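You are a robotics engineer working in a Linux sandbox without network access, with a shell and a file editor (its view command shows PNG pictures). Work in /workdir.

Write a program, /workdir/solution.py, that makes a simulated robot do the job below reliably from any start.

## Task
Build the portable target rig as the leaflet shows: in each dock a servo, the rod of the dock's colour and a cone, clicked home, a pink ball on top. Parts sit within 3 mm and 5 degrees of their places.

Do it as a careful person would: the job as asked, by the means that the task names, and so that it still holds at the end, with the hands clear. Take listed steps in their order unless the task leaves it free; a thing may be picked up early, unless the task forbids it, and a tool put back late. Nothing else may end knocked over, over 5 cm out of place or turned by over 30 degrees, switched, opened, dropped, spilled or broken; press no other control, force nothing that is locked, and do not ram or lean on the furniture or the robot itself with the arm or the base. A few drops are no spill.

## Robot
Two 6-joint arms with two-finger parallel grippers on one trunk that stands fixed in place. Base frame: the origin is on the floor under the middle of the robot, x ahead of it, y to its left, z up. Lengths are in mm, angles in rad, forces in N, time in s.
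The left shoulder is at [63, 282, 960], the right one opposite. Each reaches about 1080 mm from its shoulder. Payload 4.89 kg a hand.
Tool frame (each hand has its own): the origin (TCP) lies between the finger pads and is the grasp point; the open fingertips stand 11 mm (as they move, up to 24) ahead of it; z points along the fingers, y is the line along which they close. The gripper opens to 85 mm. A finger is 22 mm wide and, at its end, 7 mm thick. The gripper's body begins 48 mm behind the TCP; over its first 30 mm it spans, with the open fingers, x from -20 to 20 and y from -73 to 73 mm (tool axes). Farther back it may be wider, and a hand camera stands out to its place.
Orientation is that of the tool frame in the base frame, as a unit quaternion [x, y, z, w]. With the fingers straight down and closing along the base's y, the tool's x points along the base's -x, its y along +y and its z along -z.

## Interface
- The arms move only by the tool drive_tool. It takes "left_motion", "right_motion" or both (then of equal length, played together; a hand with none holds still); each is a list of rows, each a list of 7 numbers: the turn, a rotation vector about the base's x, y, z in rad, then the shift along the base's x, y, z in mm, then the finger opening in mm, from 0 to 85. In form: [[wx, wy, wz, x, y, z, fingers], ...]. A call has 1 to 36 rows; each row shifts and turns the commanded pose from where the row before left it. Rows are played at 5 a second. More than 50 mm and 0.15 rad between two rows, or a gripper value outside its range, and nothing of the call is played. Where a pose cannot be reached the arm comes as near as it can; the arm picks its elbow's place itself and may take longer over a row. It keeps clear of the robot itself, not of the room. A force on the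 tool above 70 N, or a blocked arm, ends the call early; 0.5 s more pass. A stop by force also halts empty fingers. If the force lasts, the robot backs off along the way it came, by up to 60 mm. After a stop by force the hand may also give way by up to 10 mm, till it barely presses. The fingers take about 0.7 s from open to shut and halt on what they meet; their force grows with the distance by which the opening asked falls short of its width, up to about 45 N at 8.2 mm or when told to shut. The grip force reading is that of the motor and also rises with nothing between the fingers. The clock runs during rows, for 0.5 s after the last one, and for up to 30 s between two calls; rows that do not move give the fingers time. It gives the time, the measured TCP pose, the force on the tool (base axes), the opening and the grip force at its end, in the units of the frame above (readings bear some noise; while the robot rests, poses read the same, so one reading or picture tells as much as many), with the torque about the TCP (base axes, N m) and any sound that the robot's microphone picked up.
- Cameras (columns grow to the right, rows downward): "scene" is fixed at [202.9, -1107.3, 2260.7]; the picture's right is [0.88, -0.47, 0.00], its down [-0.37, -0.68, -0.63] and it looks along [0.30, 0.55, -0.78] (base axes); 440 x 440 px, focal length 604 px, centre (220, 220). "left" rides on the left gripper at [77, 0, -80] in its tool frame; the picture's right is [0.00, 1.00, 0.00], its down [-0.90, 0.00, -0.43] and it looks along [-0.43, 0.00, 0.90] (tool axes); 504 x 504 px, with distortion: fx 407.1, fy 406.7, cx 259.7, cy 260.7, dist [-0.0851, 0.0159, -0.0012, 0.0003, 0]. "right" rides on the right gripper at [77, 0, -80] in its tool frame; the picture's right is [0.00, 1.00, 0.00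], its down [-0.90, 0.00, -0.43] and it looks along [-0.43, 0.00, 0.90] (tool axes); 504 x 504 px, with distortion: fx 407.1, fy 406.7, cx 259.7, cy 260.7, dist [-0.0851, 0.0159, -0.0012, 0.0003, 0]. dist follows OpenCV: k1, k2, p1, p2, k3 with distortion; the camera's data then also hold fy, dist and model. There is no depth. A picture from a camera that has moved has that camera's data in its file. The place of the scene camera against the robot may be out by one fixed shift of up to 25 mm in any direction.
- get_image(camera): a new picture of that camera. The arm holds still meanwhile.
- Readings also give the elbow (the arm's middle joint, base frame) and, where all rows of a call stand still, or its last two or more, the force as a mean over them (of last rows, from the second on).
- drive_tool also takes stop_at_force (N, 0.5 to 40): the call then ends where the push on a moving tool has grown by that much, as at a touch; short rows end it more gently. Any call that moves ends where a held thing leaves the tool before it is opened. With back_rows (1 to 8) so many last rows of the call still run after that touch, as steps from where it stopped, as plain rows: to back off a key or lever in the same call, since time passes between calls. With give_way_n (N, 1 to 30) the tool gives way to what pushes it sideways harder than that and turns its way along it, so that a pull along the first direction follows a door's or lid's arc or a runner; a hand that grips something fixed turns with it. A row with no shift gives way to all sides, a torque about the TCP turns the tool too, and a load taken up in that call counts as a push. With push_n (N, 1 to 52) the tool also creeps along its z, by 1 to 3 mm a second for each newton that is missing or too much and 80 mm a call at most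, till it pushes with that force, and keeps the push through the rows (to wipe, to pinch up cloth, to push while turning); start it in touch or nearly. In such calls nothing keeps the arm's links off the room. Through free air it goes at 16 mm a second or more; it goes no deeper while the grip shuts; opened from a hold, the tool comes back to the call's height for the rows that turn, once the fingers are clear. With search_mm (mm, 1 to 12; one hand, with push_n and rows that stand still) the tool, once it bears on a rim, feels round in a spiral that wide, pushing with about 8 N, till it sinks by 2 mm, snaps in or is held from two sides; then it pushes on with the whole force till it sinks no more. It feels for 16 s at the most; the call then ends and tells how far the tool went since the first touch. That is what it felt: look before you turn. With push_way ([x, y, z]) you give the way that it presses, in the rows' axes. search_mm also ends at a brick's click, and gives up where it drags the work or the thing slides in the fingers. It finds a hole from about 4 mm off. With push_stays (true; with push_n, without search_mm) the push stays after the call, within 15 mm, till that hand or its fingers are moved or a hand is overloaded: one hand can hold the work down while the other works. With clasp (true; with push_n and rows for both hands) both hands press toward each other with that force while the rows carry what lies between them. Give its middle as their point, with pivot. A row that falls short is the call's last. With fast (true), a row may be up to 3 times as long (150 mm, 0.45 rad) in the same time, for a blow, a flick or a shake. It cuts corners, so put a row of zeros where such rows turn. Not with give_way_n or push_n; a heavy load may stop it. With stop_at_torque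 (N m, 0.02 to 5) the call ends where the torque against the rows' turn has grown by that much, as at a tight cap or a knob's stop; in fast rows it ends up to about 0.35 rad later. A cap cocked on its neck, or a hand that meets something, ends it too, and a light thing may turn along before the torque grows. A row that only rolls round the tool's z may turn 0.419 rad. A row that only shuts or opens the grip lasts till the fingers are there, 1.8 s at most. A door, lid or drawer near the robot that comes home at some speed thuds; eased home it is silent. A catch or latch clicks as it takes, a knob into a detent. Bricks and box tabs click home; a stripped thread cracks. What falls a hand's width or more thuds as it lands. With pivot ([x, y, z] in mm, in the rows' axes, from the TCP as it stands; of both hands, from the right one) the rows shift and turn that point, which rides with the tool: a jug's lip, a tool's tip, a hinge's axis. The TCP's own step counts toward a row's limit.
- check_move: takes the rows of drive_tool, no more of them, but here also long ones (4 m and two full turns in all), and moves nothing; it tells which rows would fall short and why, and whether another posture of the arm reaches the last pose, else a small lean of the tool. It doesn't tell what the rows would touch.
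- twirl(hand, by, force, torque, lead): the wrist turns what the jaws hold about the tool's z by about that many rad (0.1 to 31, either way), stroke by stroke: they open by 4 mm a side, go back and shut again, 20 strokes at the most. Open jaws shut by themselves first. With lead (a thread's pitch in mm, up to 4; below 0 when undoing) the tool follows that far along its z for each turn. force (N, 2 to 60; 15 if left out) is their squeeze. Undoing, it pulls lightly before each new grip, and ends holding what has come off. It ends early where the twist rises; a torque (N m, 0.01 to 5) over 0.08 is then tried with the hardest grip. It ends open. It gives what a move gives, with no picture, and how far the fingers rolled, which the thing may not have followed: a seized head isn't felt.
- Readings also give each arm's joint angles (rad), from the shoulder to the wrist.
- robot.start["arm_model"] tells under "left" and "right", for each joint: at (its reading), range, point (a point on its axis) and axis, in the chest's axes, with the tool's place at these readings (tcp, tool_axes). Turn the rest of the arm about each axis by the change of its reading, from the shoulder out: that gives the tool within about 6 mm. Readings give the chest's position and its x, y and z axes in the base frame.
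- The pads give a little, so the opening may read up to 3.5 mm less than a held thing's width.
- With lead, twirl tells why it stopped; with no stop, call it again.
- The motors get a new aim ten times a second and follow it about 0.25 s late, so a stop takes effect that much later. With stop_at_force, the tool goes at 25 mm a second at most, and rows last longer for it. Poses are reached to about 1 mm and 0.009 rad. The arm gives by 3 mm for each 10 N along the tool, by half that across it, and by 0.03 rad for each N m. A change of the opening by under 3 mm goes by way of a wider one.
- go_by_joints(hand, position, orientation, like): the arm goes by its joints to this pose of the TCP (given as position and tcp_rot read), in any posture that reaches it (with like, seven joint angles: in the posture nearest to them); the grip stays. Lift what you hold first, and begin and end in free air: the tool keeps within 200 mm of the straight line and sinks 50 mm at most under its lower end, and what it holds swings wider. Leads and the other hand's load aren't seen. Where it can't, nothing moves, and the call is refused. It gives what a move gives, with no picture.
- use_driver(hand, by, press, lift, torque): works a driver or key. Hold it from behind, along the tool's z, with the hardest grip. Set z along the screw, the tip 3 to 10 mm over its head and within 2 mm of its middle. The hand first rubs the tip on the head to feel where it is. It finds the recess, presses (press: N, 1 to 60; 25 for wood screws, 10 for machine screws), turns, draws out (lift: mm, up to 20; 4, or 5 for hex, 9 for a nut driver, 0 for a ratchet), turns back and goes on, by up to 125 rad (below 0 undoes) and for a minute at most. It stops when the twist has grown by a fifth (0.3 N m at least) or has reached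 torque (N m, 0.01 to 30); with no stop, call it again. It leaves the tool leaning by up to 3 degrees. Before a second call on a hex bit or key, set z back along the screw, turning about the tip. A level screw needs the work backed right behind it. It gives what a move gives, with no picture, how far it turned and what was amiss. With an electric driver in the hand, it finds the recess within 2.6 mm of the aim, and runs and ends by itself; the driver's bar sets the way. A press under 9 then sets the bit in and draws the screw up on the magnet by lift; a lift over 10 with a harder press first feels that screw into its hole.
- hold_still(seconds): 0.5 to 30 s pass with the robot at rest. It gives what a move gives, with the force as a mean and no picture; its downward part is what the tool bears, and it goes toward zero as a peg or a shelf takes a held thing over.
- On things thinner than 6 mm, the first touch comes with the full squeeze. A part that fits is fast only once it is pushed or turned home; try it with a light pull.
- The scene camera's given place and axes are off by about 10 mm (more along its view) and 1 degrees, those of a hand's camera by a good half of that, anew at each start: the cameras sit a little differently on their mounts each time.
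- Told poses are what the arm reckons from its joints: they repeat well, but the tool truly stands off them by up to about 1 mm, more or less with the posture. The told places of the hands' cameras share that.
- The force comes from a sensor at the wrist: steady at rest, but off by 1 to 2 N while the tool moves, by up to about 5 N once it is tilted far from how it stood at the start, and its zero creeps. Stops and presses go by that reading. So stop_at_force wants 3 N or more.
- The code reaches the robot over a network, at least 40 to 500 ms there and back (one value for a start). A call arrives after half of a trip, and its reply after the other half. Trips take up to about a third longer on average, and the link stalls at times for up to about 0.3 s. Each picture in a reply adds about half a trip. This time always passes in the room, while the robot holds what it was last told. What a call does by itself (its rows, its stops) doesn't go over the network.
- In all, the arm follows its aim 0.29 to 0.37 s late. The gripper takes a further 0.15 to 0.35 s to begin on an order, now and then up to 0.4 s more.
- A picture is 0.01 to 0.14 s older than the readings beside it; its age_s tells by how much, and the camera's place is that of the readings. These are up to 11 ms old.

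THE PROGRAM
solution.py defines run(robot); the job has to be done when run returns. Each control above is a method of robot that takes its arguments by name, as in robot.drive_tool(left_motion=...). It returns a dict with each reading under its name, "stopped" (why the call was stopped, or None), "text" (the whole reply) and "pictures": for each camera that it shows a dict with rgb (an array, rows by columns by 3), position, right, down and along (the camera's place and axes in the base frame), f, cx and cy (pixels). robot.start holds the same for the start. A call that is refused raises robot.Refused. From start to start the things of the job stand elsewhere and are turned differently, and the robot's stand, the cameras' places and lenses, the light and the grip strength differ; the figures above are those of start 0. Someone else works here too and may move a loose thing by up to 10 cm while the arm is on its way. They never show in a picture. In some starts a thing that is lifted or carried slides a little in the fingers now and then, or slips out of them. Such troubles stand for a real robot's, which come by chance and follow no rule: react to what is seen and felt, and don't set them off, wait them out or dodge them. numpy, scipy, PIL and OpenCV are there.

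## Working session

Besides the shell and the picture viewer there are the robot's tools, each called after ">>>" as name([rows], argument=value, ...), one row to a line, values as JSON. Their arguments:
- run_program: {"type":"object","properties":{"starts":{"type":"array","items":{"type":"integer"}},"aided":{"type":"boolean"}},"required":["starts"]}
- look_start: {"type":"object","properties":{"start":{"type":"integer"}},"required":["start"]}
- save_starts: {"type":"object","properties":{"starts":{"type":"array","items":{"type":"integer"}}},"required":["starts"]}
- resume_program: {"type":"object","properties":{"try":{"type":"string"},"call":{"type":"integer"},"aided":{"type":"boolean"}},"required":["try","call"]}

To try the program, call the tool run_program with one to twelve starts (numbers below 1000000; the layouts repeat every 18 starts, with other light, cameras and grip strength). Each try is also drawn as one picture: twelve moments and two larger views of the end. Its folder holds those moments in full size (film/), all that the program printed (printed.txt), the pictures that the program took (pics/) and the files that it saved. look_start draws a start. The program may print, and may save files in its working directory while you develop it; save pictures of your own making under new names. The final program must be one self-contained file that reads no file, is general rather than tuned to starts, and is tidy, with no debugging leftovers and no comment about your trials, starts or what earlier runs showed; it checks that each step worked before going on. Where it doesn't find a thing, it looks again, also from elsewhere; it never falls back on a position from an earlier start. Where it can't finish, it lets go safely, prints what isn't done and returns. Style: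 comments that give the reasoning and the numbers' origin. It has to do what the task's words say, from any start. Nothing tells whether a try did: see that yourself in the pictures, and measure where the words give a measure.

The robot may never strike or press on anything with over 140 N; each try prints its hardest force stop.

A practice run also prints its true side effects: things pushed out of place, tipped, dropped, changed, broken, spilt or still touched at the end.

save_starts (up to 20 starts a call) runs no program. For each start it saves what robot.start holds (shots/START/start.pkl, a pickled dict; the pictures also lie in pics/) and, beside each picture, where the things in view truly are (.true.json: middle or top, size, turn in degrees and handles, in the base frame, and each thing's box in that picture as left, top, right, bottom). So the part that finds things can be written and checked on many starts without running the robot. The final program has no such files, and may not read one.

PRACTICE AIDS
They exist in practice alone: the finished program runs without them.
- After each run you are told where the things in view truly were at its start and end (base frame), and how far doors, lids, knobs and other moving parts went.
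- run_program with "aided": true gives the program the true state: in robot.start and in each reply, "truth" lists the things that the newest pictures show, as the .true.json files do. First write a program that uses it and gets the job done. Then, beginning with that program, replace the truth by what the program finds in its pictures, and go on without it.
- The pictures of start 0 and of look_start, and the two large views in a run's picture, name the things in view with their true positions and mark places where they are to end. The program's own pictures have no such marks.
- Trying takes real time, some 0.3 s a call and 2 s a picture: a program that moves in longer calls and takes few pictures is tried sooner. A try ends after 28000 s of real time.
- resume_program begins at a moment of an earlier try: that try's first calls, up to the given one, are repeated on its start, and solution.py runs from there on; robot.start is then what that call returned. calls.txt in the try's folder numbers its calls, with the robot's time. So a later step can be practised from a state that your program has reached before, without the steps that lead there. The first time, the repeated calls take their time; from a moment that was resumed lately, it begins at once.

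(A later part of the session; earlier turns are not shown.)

```bash
cd /workdir; sed -n 620,1130p solution.py
```

```text
def carry(T):
    """The matrix that turns a small twist of a frame into the twist of a frame that lies at T in it."""
    R, (x, y, z) = T[:3, :3], T[:3, 3]
    return np.block([[R.T, np.zeros((3, 3))], [-R.T @ np.array([[0, -z, y], [z, 0, -x], [-y, x, 0]]), R.T]])


# A told camera place is off by about 0.4 mm and 1.5 mrad, differently in each posture.
POSE_NOISE = np.r_[[0.0015] * 3, [0.4] * 3]
# Along the view a fit is worse than that: there it rests on apparent size, which a tenth of a millimetre upsets.
VIEW_NOISE = POSE_NOISE + 1.4 * np.eye(6)[5]
# Edge samples 3 px apart share their errors, so each counts as if it were 1 px off.
EDGE_NOISE = 1.0
# length counts the edge samples that should show, and quality is the share of them that do.
Fit = namedtuple("Fit", "T quality length")


def fit(solids, start, spread, about, views, others=(), reaches=(8, 5, 3, 3, 2)):
    """Fit a body's pose to the edges in some views.

    spread tells how far it may be turned and shifted from start, in the frame that has the pose about.
    Each round seeks the edges within its reach (px) and takes one least-squares step."""
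    C = carry(inverse(start) @ about)
    T, prior = start, (C.T / np.square(spread)) @ C
    for round_, reach in enumerate(reaches):
        if round_ % 2 == 0:
            lines = [outline(v, Body(solids, T), list(others) + v.fingers()) for v in views]
        H, g, found, length = prior.copy(), prior @ twist_between(T, start), 0.0, 0.0
        for view, line in zip(views, lines):
            if len(line.points) < 4:
                continue
            offset, weights, J, hits = edge_terms(view, Body(solids, T), line, reach)
            A, b = (J.T * weights) @ J / EDGE_NOISE ** 2, (J.T * weights) @ offset / EDGE_NOISE ** 2
            # However many edges a view has, it cannot place the body better than its own pose is known.
            C = carry(inverse(view.T) @ T) * VIEW_NOISE
            damp = np.linalg.inv(np.eye(6) + A @ C @ C.T)
            H, g = H + damp @ A, g + damp @ b
            found, length = found + hits, length + line.weights.sum()
        T = twisted(T, np.linalg.solve(H, g))
    # The 10 keep a body that is all but hidden from getting a good mark for a few lucky edges.
    return Fit(T, found / (length + 10), length)


# ---------------------------------------------------------------------------
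# The plate: finding it, and calibrating the cameras on it
# ---------------------------------------------------------------------------
LABELS = {colour: np.array([x - LABEL_BEFORE_DOCK, y, PLATE_H]) for colour, (x, y) in DOCK_AT.items() if colour in HUES}


def table_colour(views):
    """Of the nearly grey things in the work area, plate and parts are darker than the table, and few are paler."""
    area = np.mgrid[620:1050:6, -550:550:6, TABLE_Z:TABLE_Z + 1].reshape(3, -1).T
    colours = []
    for view in views:
        uv = view.project(area)
        colours.append(view.sample(view.rgb, uv[view.within(uv, 30)]))
    colours = np.vstack(colours)
    colours = colours[norm(chroma(colours), axis=1) < 0.27]
    low, high = np.percentile(colours[:, 1], (50, 80))
    return np.median(colours[(colours[:, 1] >= low) & (colours[:, 1] <= high)], axis=0)


def find_plate(views):
    """The plate's rough pose from its coloured labels, or None: any two propose one, and most sightings win."""
    seen = {colour: np.vstack([np.zeros((0, 3))] + [view.on_plane(uv, TABLE_Z + PLATE_H) for view in views
                                                    for uv in view.blobs(colour, 40)]) for colour in LABELS}
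    best, best_score = None, 2.5
    for a, b in itertools.combinations(LABELS, 2):
        for p, q in itertools.product(seen[a], seen[b]):
            if abs(norm(q - p) - norm(LABELS[b] - LABELS[a])) < 12:
                R = turn((heading(q - p) - heading(LABELS[b] - LABELS[a])) * EZ)
                T = pose((p + q) / 2 - R @ (LABELS[a] + LABELS[b]) / 2, R)
                nearness = [np.exp(-(norm(seen[c] - apply(T, LABELS[c]), axis=1) / 8) ** 2) for c in LABELS]
                score = sum(n.max(initial=0) + 0.05 * n.sum() for n in nearness)
                if score > best_score:
                    best, best_score = T, score
    return best


def label_terms(view, plate, reach):
    """Like edge_terms, for the centres of the labels: these tell a pose that is still far off."""
    points, offsets = [], []
    for colour, at in LABELS.items():
        uv = view.project(apply(plate, at))
        away = view.blobs(colour, 40) - uv
        if len(away) and view.within(uv, 10):
            points.append(at)
            offsets.append(away[norm(away, axis=1).argmin()])
    offsets = np.reshape(offsets, (-1, 2))
    weights = np.repeat(0.25 / (1 + (norm(offsets, axis=1) / (0.3 * reach)) ** 4), 2)
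    points, normals = np.repeat(np.reshape(points, (-1, 3)), 2, axis=0), np.tile(np.eye(2), (len(offsets), 1))
    return points, normals, offsets.ravel(), weights, pixel_jacobian(view, plate, points, normals)


def calibrate(views, plate):
    """Adjust the cameras' mounts and lenses, each view's pose and the plate together; return the plate's Fit.

    The plate lies flat on the table. Mounts are off by about 6 mm and 0.6 degrees, lenses by under 1 %."""
    cameras = list(dict.fromkeys(view.camera for view in views))
    first_view = 6 + 7 * len(cameras)
    spread = np.r_[1e-5, 1e-5, 1, 100, 100, 0.01, np.tile([0.01] * 3 + [6] * 3 + [0.01], len(cameras)),
                   np.tile(POSE_NOISE, len(views))]
    for reach in (100, 50, 25, 15, 8, 6, 4, 3, 3, 2, 2):
        state = np.r_[np.zeros(6),
                      np.ravel([np.r_[twist_between(np.eye(4), c.mount), c.zoom - 1] for c in cameras]),
                      np.ravel([twist_between(np.eye(4), view.nudge) for view in views])]
        H, g, found, length = np.diag(spread ** -2.0), -state / spread ** 2, 0.0, 0.0
        for index, view in enumerate(views):
            if reach > 10:
                points, normals, offset, weights, J = label_terms(view, plate, reach)
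            else:
                line = outline(view, Body(PLATE, plate), view.fingers(), spacing=5)
                if len(line.points) < 4:
                    continue
                points, normals = line.points, line.normals
                offset, weights, J, hits = edge_terms(view, Body(PLATE, plate), line, reach)
                found, length = found + hits, length + line.weights.sum()
            A = np.zeros((len(offset), len(spread)))
            own, lens = first_view + 6 * index, 6 + 7 * cameras.index(view.camera)
            A[:, :6] = J
            A[:, lens:lens + 6] = -J @ carry(inverse(view.T) @ plate)
            A[:, lens + 6] = ((view.project(apply(plate, points)) - view.centre) * normals).sum(1)
            A[:, own:own + 6] = -J @ carry(inverse(view.told @ view.nudge) @ plate)
            H, g = H + (A.T * weights) @ A, g + (A.T * weights) @ offset
        step = np.linalg.solve(H, g)
        plate = twisted(plate, step[:6])
        for camera, change in zip(cameras, step[6:first_view].reshape(-1, 7)):
            camera.mount, camera.zoom = twisted(camera.mount, change[:6]), camera.zoom + change[6]
        for view, change in zip(views, step[first_view:].reshape(-1, 6)):
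            view.nudge = twisted(view.nudge, change)
    return Fit(plate, found / max(length, 1), length)


# ---------------------------------------------------------------------------
# The ground: a map of the table with all that is not a part
# ---------------------------------------------------------------------------
class Ground:
    """Heights on a grid whose rows run along x: plate, docks, wooden boards and tall things at the back."""

    # The map covers all that the arms can reach of the table. TALL is a little more than a file binder's height.
    CELL, ORIGIN, SHAPE = 2.0, np.array([540.0, -800.0]), (360, 800)
    TALL = 340.0
    # The leaflet leans back at about 60 degrees to the table; it is taken to be steeper.
    LEAFLET_SLOPE = rad(66)

    def __init__(self, views, plate, parts=()):
        self.plate = plate
        self.xy = np.indices(self.SHAPE).transpose(1, 2, 0) * self.CELL + self.ORIGIN
        clear = [view.open * (view.covered([part.body for part in parts]) < 0.05) for view in views]
        colour = self.from_above(views, clear, TABLE_Z)
        level, tinted = colour.mean(2), norm(chroma(colour), axis=2) > 0.22
        on_plate = self.seen_from(plate)
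        plate_top = (np.abs(on_plate) < PLATE_HALF).all(2)

        # The floor, and the gaps to the next tables, are dark. In the pictures' green the boards are as bright as
        # the table, so that they do not cut it in two, while a ball is too dark to bridge a gap.
        bright = max(self.patches(self.opened((colour[..., 1] > 0.65) | plate_top, 12)), key=np.sum)
        grey = self.opened(bright & ~plate_top & ~tinted, 12)
        self.table = self.hull(grey)

        self.height = np.where(plate_top, PLATE_H, 0.0)
        for at in DOCK_AT.values():
            self.height[(np.abs(on_plate - at) < (17, 21)).all(2)] = DOCK_RIM
        self.bodies = [Body(PLATE, plate)]
        # The rod rack is 195 mm long; the two trays are 220 and 240 mm long, and lower.
        for top in (TRAY_H, RACK_H):
            colour = self.from_above(views, clear, TABLE_Z + top)
            wood = (norm(chroma(colour) - chroma(LOOKS["wood"]), axis=2) < 0.22) & (colour.max(2) > 0.4) & self.table
            for patch in self.patches(self.opened(wood, 4), 4000):
                middle, size, degrees = cv2.minAreaRect(self.xy[patch].astype(np.float32))
                if (max(size) < 210) == (top == RACK_H):
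                    T, half = upright((*middle, TABLE_Z), rad(degrees)), np.array(size) / 2
                    self.bodies.append(Body([box(both(half[0]), both(half[1]), (0, top), "wood")], T))
                    self.height[(np.abs(self.seen_from(T)) < half + 1).all(2)] = top
        # What is tall spoils the estimate of the lighting, so that is made again without it.
        tall = np.zeros(self.SHAPE, bool)
        for _ in range(3):
            shade = level / self.lighting(level, grey & ~self.grown(tall, 20))
            # The leaflet is paler than the table; other things are darker, though not as black as the parts.
            pale = self.tall_things(self.opened((shade > 1.15) & ~tinted, 3))
            dark = self.tall_things(self.opened((shade > 0.35) & (shade < 0.76) & ~pale, 20))
            tall = ~self.opened(~(pale | dark), 25)
        self.height[tall] = self.TALL
        self.bare = self.table & ~tinted & (self.height == 0) & (np.abs(shade - 0.95) < 0.3)
        # Where a part stands, nothing tall does.
        for part in parts:
            self.height[(self.height == self.TALL) & (norm(self.xy - part.middle[:2], axis=2) < 42)] = 0
        leaflet = (self.height == self.TALL) & self.grown(pale, 30) & ~dark
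        level_tops = self.height * ~leaflet
        self.steps = [(TABLE_Z + top, self.away_from(level_tops >= top)) for top in np.unique(level_tops)[1:]]
        self.beside_leaflet = self.away_from(leaflet)
        # Its face meets the table up to 10 mm before the edge that shows.
        depths = (self.xy @ (np.cos(yaw), np.sin(yaw)) for yaw in rad(np.arange(-20, 21, 2)))
        self.behind_leaflet = reduce(np.minimum, (depth - depth[pale].min(initial=1e4) for depth in depths)) + 10

    def tall_things(self, odd):
        """Seen from the front, what is tall covers the table right up to the map's far border."""
        tall = np.zeros(self.SHAPE, bool)
        for patch in self.patches(odd & self.table & (self.height == 0), 5000):
            if patch[-40].any():
                tall |= self.grown(np.maximum.accumulate(self.hull(patch)), 4)
        return tall

    def from_above(self, views, clear, z):
        """The median colour that the views show at each cell, were it at height z (0 where none shows it)."""
        points = np.dstack([self.xy, np.full(self.SHAPE, z)])[::2, ::2]
        layers = np.empty((len(views), *points.shape), np.float16)
        for layer, view, mask in zip(layers, views, clear):
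            uv = view.project(points)
            seen = view.within(uv, 2) & (view.sample(mask, uv) > 0)
            layer[:] = np.where(seen[..., None], view.sample(view.colour, uv), np.inf)
        layers.sort(axis=0)
        median = np.take_along_axis(layers, np.isfinite(layers).sum(0, keepdims=True) // 2 % len(layers), 0)[0]
        return np.pad(cv2.resize(np.where(np.isfinite(median), median, 0).astype(np.float32), self.SHAPE[::-1]),
                      ((0, 1), (0, 1), (0, 0)), "edge")[1:, 1:]

    def lighting(self, level, mask):
        """A smooth surface through the brightness of the bare table."""
        x, y = (self.xy[2::5, 2::5] - self.xy.mean((0, 1))).transpose(2, 0, 1) / 500
        terms = np.stack([x ** i * y ** j for i in range(3) for j in range(4 - i)], -1)
        level, mask, smooth = level[2::5, 2::5], mask[2::5, 2::5], 1.0
        for limit in (0.3, 0.2, 0.12, 0.08):
            use = mask & (np.abs(level / smooth - 1) < limit)
            smooth = np.maximum(terms @ np.linalg.lstsq(terms[use], level[use], rcond=None)[0], 0.3)
        return cv2.resize(smooth, self.SHAPE[::-1])

    def away_from(self, mask):
        return cv2.distanceTransform((~mask).astype(np.uint8), cv2.DIST_L2, cv2.DIST_MASK_PRECISE) * self.CELL

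    def grown(self, mask, mm):
        return self.away_from(mask) <= mm

    def opened(self, mask, mm):
        return self.grown(~self.grown(~mask, mm), mm)

    def patches(self, mask, least=0.0):
        """The connected pieces of a mask that cover at least so many square mm."""
        count, labels, stats, _ = cv2.connectedComponentsWithStats(mask.astype(np.uint8))
        return [labels == k for k in range(1, count) if stats[k, cv2.CC_STAT_AREA] * self.CELL ** 2 >= least]

    def hull(self, mask):
        corners = cv2.convexHull(cv2.findNonZero(mask.astype(np.uint8)))
        return cv2.fillConvexPoly(np.zeros(self.SHAPE, np.uint8), corners, 1) > 0

    def seen_from(self, T):
        return (self.xy - T[:2, 3]) @ T[:2, :2]

    def cells(self, points):
        cell = np.rint((np.asarray(points)[..., :2] - self.ORIGIN) / self.CELL).astype(int)
        return np.clip(cell[..., 0], 0, self.SHAPE[0] - 1), np.clip(cell[..., 1], 0, self.SHAPE[1] - 1)

    def read(self, image, points):
        return image[self.cells(points)]

    def distance(self, points):
        """How far each point is from the ground and all that stands on it."""
        cells, z = self.cells(points), points[..., 2]
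        over_leaflet = ((z - TABLE_Z) * np.cos(self.LEAFLET_SLOPE)
                        - self.behind_leaflet[cells] * np.sin(self.LEAFLET_SLOPE))
        least = np.minimum(z - TABLE_Z, np.maximum(self.beside_leaflet[cells], over_leaflet))
        for top, away in self.steps:
            beside = away[cells]
            least = np.minimum(least, np.where(beside > 0, np.hypot(beside, np.maximum(z - top, 0)), z - top))
        return least


class UnseenGround:
    """Before the first look: things as high as the longest rod may stand anywhere, and tall ones at the back."""

    @staticmethod
    def distance(points):
        x, z = points[..., 0], points[..., 2] - TABLE_Z
        from_the_back = np.hypot(np.maximum(970 - x, 0), np.maximum(z - Ground.TALL, 0))
        return np.minimum(z - max(ROD_LENGTH.values()) - 10, from_the_back)


# ---------------------------------------------------------------------------
# Arm kinematics and keeping clear
# ---------------------------------------------------------------------------
HANDS = {"left": 1, "right": -1}


def cross(a, b):
    return np.stack([a[..., i] * b[..., j] - a[..., j] * b[..., i] for i, j in ((1, 2), (2, 0), (0, 1))], -1)


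def dot(a, b):
    return (a * b).sum(-1)


class Arm:
    """Closed-form model of one arm, elbow up, with its lengths taken from robot.start["arm_model"].

    Angles: heading of the arm's plane, shoulder (from upright), elbow (from straight),
    wrist pitch (from level), wrist lean (out of the plane), roll of the tool."""

    # The joints' ranges less a margin; the elbow keeps 6 mm of reach in hand, and the lean
    # stays well away from 90 degrees, where the wrist is singular.
    LOW = np.array([-1.7, -0.9, 0.24, -1.3, -1.2, -2.95])
    HIGH = np.array([1.7, 1.5, 2.5, 1.6, 1.2, 2.95])

    def __init__(self, hand, start):
        model = start["arm_model"][hand]
        base, _, _, elbow, wrist, lean, roll = np.array(model["point"], float)
        across, pitch_axis = np.array(model["axis"][1]), np.array(model["axis"][5])
        # Out of the other arm's way and of its pictures, before the table's edge.
        self.parked = pose((470, 450 * HANDS[hand], 1100), FINGERS_DOWN)
        self.mishaps = []
        self.base = base + start["chest position"]
        self.upper, self.fore = (norm(np.cross(v, across)) for v in (elbow - base, wrist - elbow))
        self.offset = (lean - base) @ across
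        self.knuckle = abs((roll - lean) @ pitch_axis)
        self.tool = norm(np.array(model["tcp"]) - lean - pitch_axis * ((roll - lean) @ pitch_axis))

    def solve(self, Ts):
        """Angles for a stack of tool poses, and which of the poses can be reached."""
        z, x = Ts[:, :3, 2], Ts[:, :3, 0]
        to = Ts[:, :3, 3] - self.tool * z - self.base
        plane = np.arctan2(to[:, 1], to[:, 0]) - np.arcsin(np.clip(self.offset / norm(to[:, :2], axis=1), -1, 1))
        ahead, across = self.axes(plane)
        knuckle = unit(cross(z, across))
        wrist = to - self.knuckle * knuckle
        out, up = dot(wrist, ahead), wrist[:, 2]
        elbow = np.arccos(np.clip((out ** 2 + up ** 2 - self.upper ** 2 - self.fore ** 2)
                                  / (2 * self.upper * self.fore), -1, 1))
        shoulder = np.arctan2(out, up) - np.arctan2(self.fore * np.sin(elbow), self.upper + self.fore * np.cos(elbow))
        q = np.c_[plane, shoulder, elbow, np.arctan2(knuckle[:, 2], dot(knuckle, ahead)),
                  np.arcsin(np.clip(dot(z, across), -1, 1)), np.arctan2(dot(cross(-knuckle, x), z), dot(-knuckle, x))]
        return q, ((q > self.LOW) & (q < self.HIGH)).all(1) & (q[:, 1:4].sum(1) < 4.6)

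    def strain(self, q):
        """A cost that grows toward the joints' limits, where there is no room left for corrections."""
        spare = np.minimum(q - self.LOW, self.HIGH - q)
        return 3 * (np.maximum(1 - spare / 0.3, 0) ** 2).sum(1) + 0.2 * q[:, 5] ** 2 + 0.7 * q[:, 4] ** 2

    def bad_luck(self, Ts):
        """A cost for tool poses like those in which a grip has failed before; three failures rule a pose out."""
        failures = np.zeros(len(Ts))
        for T in self.mishaps:
            alike = (Ts[:, :3, :3] * T[:3, :3]).sum((1, 2)) > 1 + 2 * np.cos(0.45)
            failures += alike & (norm(Ts[:, :3, 3] - T[:3, 3], axis=1) < 25)
        return np.where(failures < 3, 4 * failures, np.inf)

    @staticmethod
    def axes(plane):
        c, s = np.cos(plane), np.sin(plane)
        return np.c_[c, s, 0 * c], np.c_[-s, c, 0 * c]

    def place(self, q):
        """Tool poses for a stack of angles, and spheres round the arm's links."""
        ahead, across = self.axes(q[:, 0])
        cos, sin = np.cos(q)[:, :, None], np.sin(q)[:, :, None]
        bend = (q[:, 1] + q[:, 2])[:, None]
        elbow = self.base + self.upper * (sin[:, 1] * ahead + cos[:, 1] * EZ)
        wrist = elbow + self.fore * (np.sin(bend) * ahead + np.cos(bend) * EZ)
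        knuckle = cos[:, 3] * ahead + sin[:, 3] * EZ
        z = -cos[:, 4] * cross(knuckle, across) + sin[:, 4] * across
        x = -cos[:, 5] * knuckle - sin[:, 5] * cross(z, knuckle)
        inner = wrist + self.offset * across
        head = inner + self.knuckle * knuckle
        Ts = np.tile(np.eye(4), (len(q), 1, 1))
        Ts[:, :3] = np.stack([x, cross(z, x), z, head + self.tool * z], -1)
        # The forearm takes up 61 mm round its axis, to a little past the wrist, and the wrist's housings 40 mm.
        # The spheres have about 6 mm to spare.
        links = [(elbow, elbow + self.offset * across, 66, 3), (elbow, wrist + 0.03 * (wrist - elbow), 68, 11),
                 (wrist, inner, 46, 5), (inner - 20 * knuckle, head, 47, 5), (head - 20 * z, head + 70 * z, 47, 4)]
        centres = np.concatenate([np.linspace(a, b, n, axis=1) for a, b, _, n in links], 1)
        return Ts, centres, np.concatenate([np.full(n, r) for _, _, r, n in links])

    def spheres(self, q, carried):
        """Centres and radii of the arm's spheres and of those that its tool carries."""
        Ts, centres, radii = self.place(q)
        moved = carried[:, :3] @ Ts[:, :3, :3].transpose(0, 2, 1) + Ts[:, None, :3, 3]
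        return np.concatenate([moved, centres], 1), np.r_[carried[:, 3], radii]


class Room:
    """What there is to bump into: the ground and some parts."""

    FAR = 30.0  # clearances are not told apart beyond this

    def __init__(self, ground, parts):
        self.ground, self.parts = ground, list(parts)
        self.boxes = [(part.shape, inverse(part.T), *part.bounds) for part in parts]

    def clearance(self, centres, radii):
        """The least free distance for each row of spheres."""
        least = (self.ground.distance(centres) - radii).min(1, initial=self.FAR)
        flat, flat_radii = centres.reshape(-1, 3), np.tile(radii, len(centres))
        if not self.parts:
            return least
        low_enough = np.flatnonzero(flat[:, 2] - flat_radii < max(high[2] for *_, high in self.boxes) + self.FAR)
        for shape, to_part, low, high in self.boxes:
            near = low_enough
            for axis in (1, 0, 2):
                value, slack = flat[near, axis], flat_radii[near] + self.FAR
                near = near[(value > low[axis] - slack) & (value < high[axis] + slack)]
            if len(near):
                distance = part_distance(shape, apply(to_part, flat[near])) - flat_radii[near]
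                np.minimum.at(least, near // len(radii), distance)
        return least


def line_poses(A, B, step, turn_step=0.1):
    """Poses on the straight way from A (left out) to B."""
    spin, shift = rotvec(B[:3, :3] @ A[:3, :3].T), B[:3, 3] - A[:3, 3]
    count = int(max(1, np.ceil(norm(shift) / step), np.ceil(norm(spin) / turn_step)))
    return np.array([pose(A[:3, 3] + s * shift, turn(s * spin) @ A[:3, :3]) for s in np.arange(1, count + 1) / count])


def joint_line(arm, a, b, step):
    """Angles from a (left out) to b, so dense that no part of the hand moves by more than about step."""
    Ts = arm.place(np.linspace(a, b, 9))[0]
    travel = norm(np.diff(Ts[:, :3, 3], axis=0), axis=1).max() * 8 + 120 * np.abs(b - a)[3:].sum()
    return np.linspace(a, b, int(np.ceil(travel / step)) + 2)[1:]


class Passage:
    """The search for a free way between two tool poses.

    Ways are lines in joint space, which cannot leave the arm's range. They keep a margin, except that
    close to an end they may be as tight as that end is."""

    def __init__(self, arm, room, carried, start, goal):
        self.arm, self.room, self.carried = arm, room, carried
        self.ends = arm.solve(np.array([start, goal]))[0]
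        self.end_room = self.clearance(self.ends) - 1.5

    def clearance(self, q):
        return self.room.clearance(*self.arm.spheres(q, self.carried))

    def advance(self, a, b, margin):
        """How far the line from a to b is free: b itself if all of it is."""
        q = joint_line(self.arm, a, b, min(0.85 * margin, 12))
        # A joint moves the hand by some 700 mm a radian. From 25 mm off an end, the room must widen by 1 in 10.
        away = np.abs(q[:, None] - self.ends).max(2) * 700
        needed = np.minimum(self.end_room + 0.1 * np.maximum(away - 25, 0), margin).min(1)
        blocked = np.flatnonzero(self.clearance(q) < needed)
        return b if not len(blocked) else q[blocked[0] - 2] if blocked[0] > 1 else a

    def plain(self, margin):
        """The corners of a way that is direct or leads over raised and drawn-back copies of its ends, or None."""
        copies = []
        for T in self.arm.place(self.ends)[0]:
            inward = unit((self.arm.base - T[:3, 3]) * (1, 1, 0))
            copies += [shifted(T, up * EZ + back * inward)
                       for up in (0, 40, 90, 150, 220, 300) for back in (0, 50, 120, 220)]
            copies += [shifted(T, up * EZ - back * T[:3, 2]) for up in (0, 40) for back in (50, 110)]
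        q, usable = self.arm.solve(np.array(copies))
        nodes = np.vstack([self.ends, q[usable & (self.clearance(q) >= margin)]])
        at = self.arm.place(nodes)[0][:, :3, 3]
        cost = norm(at[:, None] - at, axis=2) + 100 * norm(nodes[:, None] - nodes, axis=2) + 40
        nodes, checked = list(nodes), set()
        # Lazy search: take the cheapest way, check its legs, drop one that is blocked, and again.
        for _ in range(120):
            before = dijkstra(cost, indices=0, return_predecessors=True)[1]
            way = [1]
            while before[way[-1]] >= 0:
                way.append(before[way[-1]])
            if len(way) == 1:
                break
            for a, b in zip(way[1:], way):
                if (a, b) not in checked and self.advance(nodes[a], nodes[b], margin) is not nodes[b]:
                    cost[a, b] = cost[b, a] = 0
                    break
                checked.add((a, b))
            else:
                return [nodes[k] for k in way[-2::-1]]
        return None

    def winding(self, margin):
        """The corners of a way out of a pocket, or None: two random trees grow from the ends until they meet."""
        random, spread = np.random.default_rng(0), np.array([0.1, 0.15, 0.3, 0.25, 0.25, 0.4])
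        trees = [[[end]] for end in self.ends]

        def nearest(tree, q):
            return tree[norm(([branch[-1] for branch in tree] - q) / spread, axis=1).argmin()]

        for k in range(500):
            tree, other = trees[k % 2], trees[1 - k % 2]
            aim = np.clip(tree[random.integers(len(tree))][-1] + spread * random.normal(size=6), Arm.LOW, Arm.HIGH)
            branch = nearest(tree, aim)
            tip = self.advance(branch[-1], aim, margin)
            if tip is not branch[-1]:
                tree.append(branch + [tip])
                mate = nearest(other, tip)
                if self.advance(mate[-1], tip, margin) is tip:
                    return self.straightened((tree[-1] + mate[::-1])[::-1 if k % 2 else 1], margin)
        return None

    def straightened(self, way, margin):
        corners, at = [], 0
        while at < len(way) - 1:
            farthest_first = range(len(way) - 1, at + 1, -1)
            at = next((k for k in farthest_first if self.advance(way[at], way[k], margin) is way[k]), at + 1)
            corners.append(way[at])
        return corners

    def any(self):
        """A wide margin is best: a part may have slid down in the fingers, or been moved by someone."""
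        return self.plain(28.0) or self.plain(14.0) or self.winding(14.0) or self.winding(8.0)


def aimed(target, distance, azimuth, pitch, roll=0.0):
    """The tool pose whose camera looks at target from that far, pitch degrees off straight down."""
    along = turn(rad(azimuth) * EZ) @ turn(-rad(pitch) * EY) @ -EZ
    R = turn(rad(azimuth) * EZ) @ swing(FINGERS_DOWN @ CAMERA_IN_TOOL[:3, 2], turn(-rad(pitch) * EY) @ -EZ)
    R = turn(rad(roll) * along) @ R @ FINGERS_DOWN
    return pose(np.asarray(target, float) - distance * along - R @ CAMERA_IN_TOOL[:3, 3], R)
```

```bash
cd /workdir; sed -n 1130,1600p solution.py
```

```text
# ---------------------------------------------------------------------------
# Choosing grips
# ---------------------------------------------------------------------------
# T is the tool's pose in the part's frame; width is the part's between the pads, opening the fingers' as they come.
Grip = namedtuple("Grip", "T width opening cost")
# The hand comes and leaves along its own axis over this distance, from which its camera sees the whole part.
BACK_OFF = 70.0
# How far a part must rise to be well clear of a hole, a dock or a socket.
LIFT = {"servo": 30.0, "rod": 42.0, "cone": 36.0, "ball": 40.0}


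def shut_gap(shape, grip):
    return BALL_SQUEEZED if shape == "ball" else grip.width


def backed(tools, mm):
    return tools @ pose(-mm * EZ)


def raised(tools, mm):
    return pose(mm * EZ) @ tools


def pinches(shape, fallen):
    """Height on the part's axis, width, how far the fingertips reach past that point, azimuths, tilts and cost.

    A servo is pinched on its case, its bracket or its socket, a cone on its rim or its foot, a rod on its sleeve or
    its shaft. The narrower and the shallower a pinch is, the more it costs."""
    usual = (-56, -48, -40, -30, -15, 0, 12, 24, 32, 40, 48, 56, 64)
    across = (-135, -120, -105, -90, -75, -60, -45, 36, 45, 52, 60, 75, 90, 105, 120, 135)
    if shape == "servo":
        ways = [(36, 26.8, 12, [0], usual, 0), (45, 47.8, 14, [90], usual, 0),
                (78, 15.5, 8, range(0, 180, 15), (-48, -32, 24, 32, 40, 48, 56), 4)]
        more = [(36, 26.8, 12, [0], usual + across, 1), (14, 26.8, 10, [0], across, 2),
                (45, 47.8, 9, [90], usual + across, 1), (45, 47.8, 3, [90], across, 1.5),
                (13, 34.7, 6, [90], across, 2), (76, 15.5, 6, (0, 90), across, 4)]
    elif shape == "cone":
        ways = [(53.7, 2 * CONE_R, 15, [0], usual, 0)]
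        more = [(53.7, 2 * CONE_R, 8, [0], usual + across + (-160, 160), 1),
                *((4, 15.5, depth, [0], across + (-160, 160, 180), cost) for depth, cost in ((5, 2), (2.5, 3)))]
    elif shape == "ball":
        ways, more = [(0, 2 * BALL_R, 12, [0], [0], 0)], [(0, 2 * BALL_R, 6, [0], [0], 1)]
    else:
        top = ROD_LENGTH[shape]
        ways = [(43, 13, 12, [0], usual, 0), (max(top - 60, 74), 8, 12, [0], usual, 0.7),
                (top - 22, 8, 12, [0], usual, 1.5)]
        # On a rod that lies, the pads' lower corners must stay 1.5 mm above its underside. With the tool tilted only
        # those corners grip, about 19 mm times the tilt's cosine short of where the tool's axis meets the rod.
        places = [(42, 13, 0), (9, 8, 3)] + [(height, 8, 1.5) for height in np.linspace(top - 9, 78, top // 35)]
        more = [(height - 19 * cos, width, (width / 2 - 1.5 - 11 * abs(cos)) / np.sqrt(1 - cos ** 2), [0], [tilt], cost)
                for height, width, cost in places for tilt, cos in zip(across, np.cos(rad(across)))]
    return more if fallen else ways


@cache
def grips(shape, fallen=False):
    """The ways to hold a part, with the tool tilted against the part's axis; there are more for one that has fallen.

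    Best is a tilt of about 25 degrees with the camera beneath: it then sees the part and its seat from the side."""
    found = []
    for height, width, depth, azimuths, tilts, cost in pinches(shape, fallen):
        for azimuth, tilt in itertools.product(azimuths, tilts):
            R = turn(rad(azimuth) * EZ) @ turn(-rad(tilt) * EY) @ FINGERS_DOWN
            # The fingers come with 8 mm to spare on each side, or 4.5 mm where a fallen part leaves little room.
            grip = Grip(pose(height * EZ - (fingertip(width) - depth) * R[:, 2], R),
                        width, width + (9 if fallen else 16),
                        cost + min(((abs(tilt) - 25) / 30) ** 2, 2.5) + (tilt < 0))
            spheres = hand_spheres(grip.opening)
            on_the_way = apply(grip.T, spheres[:, :3] - np.arange(0, BACK_OFF, 10)[:, None, None] * EZ)
            pads = apply(grip.T, list(itertools.product(np.linspace(-11, 11, 7), both(width / 2),
                                                        fingertip(width) - np.linspace(0, 38, 20))))
            # The open hand has to pass the part, and the shut pads must not land on a thicker piece beside the pinch.
            if (part_distance(shape, on_the_way) - spheres[:, 3]).min() > 2 and part_distance(shape, pads).min() > -0.5:
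                found.append(grip)
    return found


@cache
def symmetries(shape):
    """Turns of a part that leave it as it is, and what each costs: a ball is best taken from above."""
    about_z = [turn(a * EZ) for a in np.arange(0, 2 * np.pi, np.pi if shape == "servo" else np.pi / 12)]
    tilts = (-75, -60, -45, -30, -15, 0, 12, 24, 32, 40, 48, 56) if shape == "ball" else (0,)
    cants = (0, -18, 18) if shape == "ball" else (0,)
    turns = [(pose(R=R @ turn(-rad(tilt) * EY) @ turn(rad(cant) * EX)),
              ((abs(tilt) - 15) / 30) ** 2 + (tilt < 0) + abs(cant) / 6)
             for R in about_z for tilt in tilts for cant in cants]
    return np.array([T for T, _ in turns]), np.array([cost for _, cost in turns])


def carried_spheres(shape, grip):
    part = BEADS[shape]
    return np.vstack([hand_spheres(shut_gap(shape, grip)), np.c_[apply(inverse(grip.T), part[:, :3]), part[:, 3]]])


def lift_for(part, room):
    """How far to raise a part straight up: less than usual where something overhangs it."""
    heights, spheres = np.linspace(8, LIFT[part.kind], 8), BEADS[part.shape]
    centres = apply(part.T, spheres[:, :3]) + heights[:, None, None] * EZ
    return heights[(np.minimum(room.clearance(centres, spheres[:, 3]), 3) + heights / 30).argmax()]


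def rate(arm, room, shape, grip, T):
    """What it costs to use a grip on a part at T (inf if it cannot be done), and T turned by the best symmetry.

    Taking and putting are the same way, run in opposite directions: the open hand goes along its own axis,
    and the shut hand straight up or down."""
    turns, cost = symmetries(shape)
    poses, lift = T @ turns, LIFT[kind_of(shape)]
    tools, wide, shut = poses @ grip.T, hand_spheres(grip.opening), hand_spheres(shut_gap(shape, grip))
    stops = [(tools, wide), (backed(tools, BACK_OFF), wide), (raised(tools, lift), shut),
             (tools, shut), (raised(tools, lift / 2), shut), *((backed(tools, mm), wide) for mm in (15, 32, 50))]
    left, least, strain = np.arange(len(tools)), np.full(len(tools), room.FAR), np.zeros(len(tools))
    for at, spheres in stops:
        q, reachable = arm.solve(at[left])
        left, q = left[reachable], q[reachable]
        if len(left):
            least[left] = np.minimum(least[left], room.clearance(*arm.spheres(q, spheres)))
            strain[left] = np.maximum(strain[left], arm.strain(q))
            left = left[least[left] > 0.8]
        if not len(left):
            return np.inf, T
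    # Room counts up to 15 mm; having only 6 mm is as bad as a grip that has failed once.
    total = cost[left] + strain[left] + arm.bad_luck(tools[left]) + 24 / np.minimum(least[left], 15)
    return total.min(), poses[left[total.argmin()]]


def strokes(arm, room, part, way, lengths):
    """For each length the best stroke of the shut fingertips that pushes a part that far: start, end and cost."""
    spheres, turns = hand_spheres(0), Rotation.random(1500, random_state=0).as_matrix()
    turns = turns[turns[:, 2, 2] < -0.35]
    # First the fingers' lowest point is put just under the part's middle; then they are drawn back until clear of it.
    tips = spheres[spheres[:, 2] > -15]
    at = tips[:, :3] @ turns.transpose(0, 2, 1)
    lowest = (at[..., 2] - tips[:, 3]).min(1)
    origins = part.middle - turns[:, :, 2] * fingertip(0) * (1, 1, 0) - (lowest[:, None] + 3) * EZ
    for _ in range(30):
        touching = (part_distance(part.shape, apply(inverse(part.T), at + origins[:, None])) - tips[:, 3]).min(1) < 3
        origins[touching] -= 4 * way
    tools = np.array([pose(origin, R) for origin, R in zip(origins, turns)])

    def room_at(tools, room):
        q, reachable = arm.solve(tools)
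        least = np.full(len(tools), -1.0)
        least[reachable] = room.clearance(*arm.spheres(q[reachable], spheres))
        return least

    least, with_part = np.full(len(tools), room.FAR), Room(room.ground, room.parts + [part])
    for mm in (0, BACK_OFF, 15, 32, 50):
        least = np.minimum(least, room_at(backed(tools, mm), with_part))
        tools, least = tools[least > 0.8], least[least > 0.8]
    starts, ends, costs = [], [], np.full(len(lengths), np.inf)
    for k, length in enumerate(lengths):
        pushed = pose((length + 5) * way) @ tools
        least = np.minimum(least, room_at(pushed, room))
        if not (least > 0.8).any():
            break
        cost = np.where(least > 0.8, 6 / np.clip(least, 0.8, 15) + arm.bad_luck(tools), np.inf)
        starts.append(tools[cost.argmin()])
        ends.append(pushed[cost.argmin()])
        costs[k] = cost.min()
    return starts, ends, costs


# ---------------------------------------------------------------------------
# Planning: which part goes where next, and with which hand and grip
# ---------------------------------------------------------------------------
# start is the part's pose, turned by a symmetry so that start @ grip.T is the tool's pose.
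Move = namedtuple("Move", "cost hand part start grip goal")
# A push with the shut fingertips, from one tool pose to another.
Nudge = namedtuple("Nudge", "cost hand part start end")
# A take that costs more than this is cramped: under about 6 mm of room, or at the end of the arm's reach.
EASY = 6.5
# A part can be in the hand's way from this far off.
NEAR = 150.0


def cheapest(moves):
    return sorted(moves, key=lambda move: move.cost)


class Planner:
    """Plans for one state of the table."""

    def __init__(self, arms, ground, parts):
        self.arms, self.ground, self.parts = arms, ground, parts
        self.loose = [part for part in parts if not part.dock]
        self.known_takes = {}

    def open_seats(self, kind):
        done = [part.dock for part in self.parts if part.kind == kind]
        return [seated(kind, dock, self.ground.plate) for dock in DOCK_AT if dock not in done]

    def ready_seats(self, kind):
        """The open seats that have their part of the kind before in place."""
        under = KINDS[KINDS.index(kind) - 1]
        return [seat for seat in self.open_seats(kind)
                if kind == "servo" or any(part.dock == seat.dock and part.kind == under for part in self.parts)]

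    def room(self, without, extra=()):
        return Room(self.ground, [part for part in self.parts if part not in without] + list(extra))

    def later_room(self, kind):
        """The room as it will be when all parts of this kind, and of those before it, are fitted."""
        kinds = KINDS[:KINDS.index(kind) + 1]
        return self.room([part for part in self.loose if part.kind in kinds],
                         [seat for earlier in kinds for seat in self.open_seats(earlier)])

    def takes_in(self, room, part):
        """All ways to take a part, as moves without a goal, the best first."""
        takes = []
        for fallen in (False, True):
            if part.lean > 0.1 or not takes:
                rated = [(rate(arm, room, part.shape, grip, part.T), hand, grip)
                         for hand, arm in self.arms.items() for grip in grips(part.shape, fallen)]
                takes += [Move(cost + grip.cost, hand, part, start, grip, None)
                          for (cost, start), hand, grip in rated if cost < np.inf]
        return cheapest(takes)

    def takes(self, part):
        if part not in self.known_takes:
            self.known_takes[part] = self.takes_in(self.room([part]), part)
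        return self.known_takes[part]

    def easy_takes(self, room, part):
        """The takes that are not cramped, provided that there is a plain way to the best of them."""
        takes = [take for take in self.takes_in(room, part) if take.cost < EASY + 3 * (part.lean > 0.1)]
        for take in takes[:1]:
            arm, lifted = self.arms[take.hand], raised(take.start @ take.grip.T, LIFT[part.kind])
            if not Passage(arm, room, carried_spheres(part.shape, take.grip), lifted, arm.parked).plain(14.0):
                return []
        return takes

    def has_way(self, move, now):
        """Whether the hand can get from where it is now to the part, and with it to the goal."""
        arm, whole, room = self.arms[move.hand], self.room([]), self.room([move.part])
        if isinstance(move, Nudge):
            return bool(Passage(arm, whole, hand_spheres(0), now, backed(move.start, BACK_OFF)).any())
        shape, grip = move.part.shape, move.grip
        taking, putting = move.start @ grip.T, rate(arm, room, shape, grip, move.goal.T)[1] @ grip.T
        lifted, above = raised(taking, lift_for(move.part, room)), raised(putting, LIFT[move.part.kind])
        return bool(Passage(arm, whole, hand_spheres(grip.opening), now, backed(taking, BACK_OFF)).any()
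                    and Passage(arm, room, carried_spheres(shape, grip), lifted, above).any())

    def moves_to(self, goal, takes, room):
        """The best two of those takes that also let the part be put at a goal."""
        moves = []
        for take in takes:
            if len(moves) < 2 or take.cost < moves[1].cost - 2:
                cost = rate(self.arms[take.hand], room, goal.shape, take.grip, goal.T)[0]
                if cost < np.inf:
                    moves = cheapest(moves + [take._replace(cost=take.cost + cost, goal=goal)])
        return moves[:2]

    def wanted(self, kind):
        """The loose parts of a kind for which a seat is ready."""
        return [part for part in self.loose if any(seat.shape == part.shape for seat in self.ready_seats(kind))]

    def fittings(self, kind, parts):
        """Moves that fit one of these parts. The far seats come first: they are hard to reach over the near ones."""
        side = np.sign(sum(part.middle[1] - self.ground.plate[1, 3] for part in parts))
        for seat in sorted(self.ready_seats(kind), key=lambda seat: side * seat.T[1, 3] - 0.5 * seat.T[0, 3]):
            in_the_way = [part for part in self.loose if gap_between(part, seat) < 0]
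            yield from cheapest(move for part in parts if part.shape == seat.shape and in_the_way in ([], [part])
                                for move in self.moves_to(seat, self.takes(part), self.room([part])))[:4]

    def is_awkward(self, part):
        """Whether a part stands where the towers will, or where they will wall it in."""
        towers = [seated(kind, dock, self.ground.plate) for kind in KINDS for dock in DOCK_AT]
        if min(gap_between(part, tower) for tower in towers) < 25:
            return True
        return not self.easy_takes(self.later_room(part.kind), part)

    def spots(self, part, keep_free=()):
        """Places on the bare table where a part could be put down, the roomy and near ones first."""
        ground, others = self.ground, [other.middle[:2] for other in self.parts if other is not part]
        xy = ground.xy[::12, ::12].reshape(-1, 2)
        edge = ground.read(ground.away_from(~ground.bare), xy)
        crowd = norm(xy[:, None] - np.reshape(others, (-1, 2)), axis=2).min(1, initial=200)
        cost = (0.1 * norm(xy - part.middle[:2], axis=1) + 0.3 * np.abs(xy[:, 0] - 720)
                - np.minimum(edge, 70) - np.minimum(crowd, 120))
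        apart = norm(xy[:, None] - np.reshape(keep_free, (-1, 2)), axis=2).min(1, initial=200)
        # A ball's radius and a finger from the border of the bare table, and twice that from other parts' middles.
        usable = np.flatnonzero((edge > 36) & (crowd > 72) & (apart > NEAR))
        chosen = []
        for at in xy[usable[np.argsort(cost[usable])]]:
            if all(norm(at - other) > 60 for other in chosen):
                chosen.append(at)
        return [Part(part.shape, T) for at in chosen[:20] for T in resting_poses(part, at)]

    def clearings(self, part, keep_free=()):
        """Moves that put a part down where it is easy to take and to fit from, now and later."""
        room, later = self.room([part]), self.later_room(part.kind)
        seats = [seat for seat in self.open_seats(part.kind) if seat.shape == part.shape]
        for spot in self.spots(part, keep_free) if self.takes(part) else []:
            moves = self.moves_to(spot, self.takes(part), room)
            if moves:
                onward = self.easy_takes(later, spot)
                fitting_room = self.room([other for other in self.loose if other.kind == part.kind])
                if any(self.moves_to(seat, onward, fitting_room) for seat in seats):
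                    yield from moves

    def nudges(self, part):
        """Pushes that bring a part which cannot be gripped to where it can, or at least to where there is more room."""
        room, spheres, found = self.room([part]), BEADS[part.shape], []
        brink = self.ground.grown(~self.ground.table, 60)
        others = np.reshape([other.middle[:2] for other in self.parts if other is not part], (-1, 2))
        for yaw in heading(part.T[:3, 2]) + np.arange(12) * np.pi / 6:
            way, lengths = turn(yaw * EZ) @ EX, np.arange(10, 91, 10)
            # A part may graze what it passes, but it has to stay well on the table.
            passing = apply(part.T, spheres[:, :3]) + lengths[:, None, None] * way + 3 * EZ
            free = ((room.clearance(passing, 0.8 * spheres[:, 3]) > 0)
                    & ~self.ground.read(brink, part.middle + lengths[:, None] * way))
            lengths = lengths[np.logical_and.accumulate(free)]
            for hand, arm in self.arms.items():
                starts, ends, cost = strokes(arm, room, part, way, lengths)
                for k in np.flatnonzero(np.isfinite(cost))[:0:-3]:
                    moved = Part(part.shape, shifted(part.T, lengths[k] * way))
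                    crowd = norm(others - moved.middle[:2], axis=1).min(initial=130)
                    found.append(Nudge(cost[k] - crowd / 10 + 10 * (not self.takes_in(room, moved)),
                                       hand, part, starts[k], ends[k]))
        return cheapest(found)

    def neighbours(self, part, places):
        """The other loose parts that are near one of these places, the nearest first."""
        gaps = {other: norm(np.subtract(places, other.middle[:2]), axis=1).min()
                for other in self.loose if other is not part}
        return sorted((other for other in gaps if gaps[other] < NEAR), key=gaps.get)

    def moves(self, kind, tidy):
        """What can be done toward fitting the next part of a kind, in the order of preference."""
        wanted = self.wanted(kind)
        # A part that has fallen among the towers gets harder to take with each one that grows.
        for part in wanted:
            if part.lean > 0.3 and self.is_awkward(part):
                yield from self.fittings(kind, [part])
                yield from self.clearings(part)
                if not self.takes(part) and not self.neighbours(part, [part.middle[:2]]):
                    yield from self.nudges(part)
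        if tidy:
            for part in self.loose:
                if part.kind in ("cone", "ball") and part.kind != kind and self.is_awkward(part):
                    yield from self.clearings(part)
        yield from self.fittings(kind, wanted)
        # No direct way: put a part down to take it anew, clear away what hems it or its seat in, or push it.
        for part in wanted:
            yield from self.clearings(part)
        for part in wanted:
            places = [thing.middle[:2] for thing in [part] + self.ready_seats(kind) if thing.shape == part.shape]
            near = self.neighbours(part, places)
            freed = Planner(self.arms, self.ground, [other for other in self.parts if other not in near])
            if near and any(itertools.chain(freed.fittings(kind, [part]), freed.clearings(part))):
                for other in near:
                    yield from self.clearings(other, places)
        for part in wanted:
            yield from self.nudges(part)


def resting_poses(part, at):
    """How a part may be put down on the table: upright if it can stand, and lying if it has fallen or is a rod."""
    turns = [turn(rad(yaw) * EZ) for yaw in {"servo": (0, 45, 90, 135), "rod": ()}.get(part.kind, (0,))]
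    if part.kind == "rod" or part.lean > 0.5:
        lying = max(LYING[part.kind], key=lambda R: np.abs(R[2] @ part.T[2, :3]))
        turns += [turn(rad(yaw) * EZ) @ lying for yaw in range(0, 360, 60)]
    poses = [pose(np.r_[at, 0] - R @ middle_of(part.shape), R) for R in turns]
    return [shifted(T, (TABLE_Z - Part(part.shape, T).bounds[0][2]) * EZ) for T in poses]


# ---------------------------------------------------------------------------
# Driving the arms
# ---------------------------------------------------------------------------
# The robot refuses rows of more than 50 mm or 0.15 rad, and calls of more than 36 rows.
ROW_MM, ROW_RAD, ROWS_A_CALL = 46.0, 0.14, 36


class Hand:
    """One arm with its gripper and camera. Both hands share the newest readings."""

    def __init__(self, name, robot, readings):
        self.name, self.robot, self.readings = name, robot, readings
        self.arm, self.camera, self.side = Arm(name, robot.start), Camera(), HANDS[name]
        self.opening, self.clicked = FULL_GAP, False

    def read(self, key):
        return np.asarray(self.readings[f"{self.name}_{key}"], float)

    @property
    def tool(self):
        return pose(self.read("position"), Rotation.from_quat(self.read("tcp_rot")).as_matrix())

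    @property
    def gap(self):
        return float(np.clip(self.read("finger_gap"), 0, FULL_GAP))

    @property
    def angles(self):
        return self.arm.solve(self.tool[None])[0][0]

    def miss(self, tool):
        return norm(self.tool[:3, 3] - tool[:3, 3])

    def play(self, rows, **options):
        """Play rows of turn and shift, in as many calls as it takes; return why they were stopped, if they were."""
        rows = [[*map(float, row), float(self.opening)] for row in rows]
        for first in range(0, len(rows), ROWS_A_CALL):
            reply = self.robot.drive_tool(**{f"{self.name}_motion": rows[first:first + ROWS_A_CALL]}, **options)
            self.readings.update(reply)
            self.clicked |= "snap" in str(reply.get("heard"))
            if reply["stopped"]:
                break
        return reply["stopped"]

    def move(self, corners, step=ROW_MM, **options):
        """Go along straight lines, and let the arm catch up for one more row.

        Rows are relative, so the first corner stands for where the tool is now."""
        chain = [corners[0], *np.vstack([line_poses(A, B, step, ROW_RAD) for A, B in zip(corners, corners[1:])])]
        rows = [np.r_[rotvec(B[:3, :3] @ A[:3, :3].T), B[:3, 3] - A[:3, 3]] for A, B in zip(chain, chain[1:])]
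        return self.play(rows + [np.zeros(6)], **options)

    def travel(self, corners, pace):
        """Go along straight lines in joint space; pace is the share of the full speed."""
        chain = [self.tool]
        for a, b in zip([self.angles, *corners], corners):
            dense = self.arm.place(joint_line(self.arm, a, b, 4))[0]
            for T in dense[:-1]:
                step = twist_between(chain[-1], T)
                if norm(step[3:]) > pace * (ROW_MM - 6) or norm(step[:3]) > pace * (ROW_RAD - 0.035):
                    chain.append(T)
            # The arm lags by a third of a second, and would cut the corner without a pause there.
            chain += [dense[-1]] * 2
        return self.move(chain[:-1])

    def wait(self, rows=1, **options):
        return self.play([np.zeros(6)] * rows, **options)

    def load(self):
        """The downward force on the tool, as a mean at rest."""
        self.wait(3)
        return -self.read("mean force")[2]

    def set_fingers(self, opening):
        """Move the fingers and wait until they rest: they may begin up to 0.75 s late, and creep into foam."""
        self.opening = opening
        self.wait(2)
        for _ in range(8):
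            before = self.gap
            if abs(before - opening) < 1 or (self.wait() is None and abs(self.gap - before) < 0.5):
                break

    def let_go(self, opening):
        self.set_fingers(opening)
        self.move([self.tool, backed(self.tool, BACK_OFF)], step=15)

    def set_down(self):
        """If the fingers hold something, lower it until it touches whatever is beneath, and let go."""
        if self.gap > self.opening + 1.5:
            self.move([self.tool, raised(self.tool, TABLE_Z - self.tool[2, 3])], step=5, stop_at_force=5)
            self.let_go(min(self.gap + 30, FULL_GAP))

    def look(self):
        view = View(self.robot.get_image(camera=self.name)["pictures"][self.name], self.camera, self.gap)
        self.camera.locate(view.told, self.tool)
        return view


# ---------------------------------------------------------------------------
# Finding the parts
# ---------------------------------------------------------------------------
PART_COUNT = {"servo": 5, "cone": 5, "ball": 5, **dict.fromkeys(ROD_LENGTH, 1)}
```

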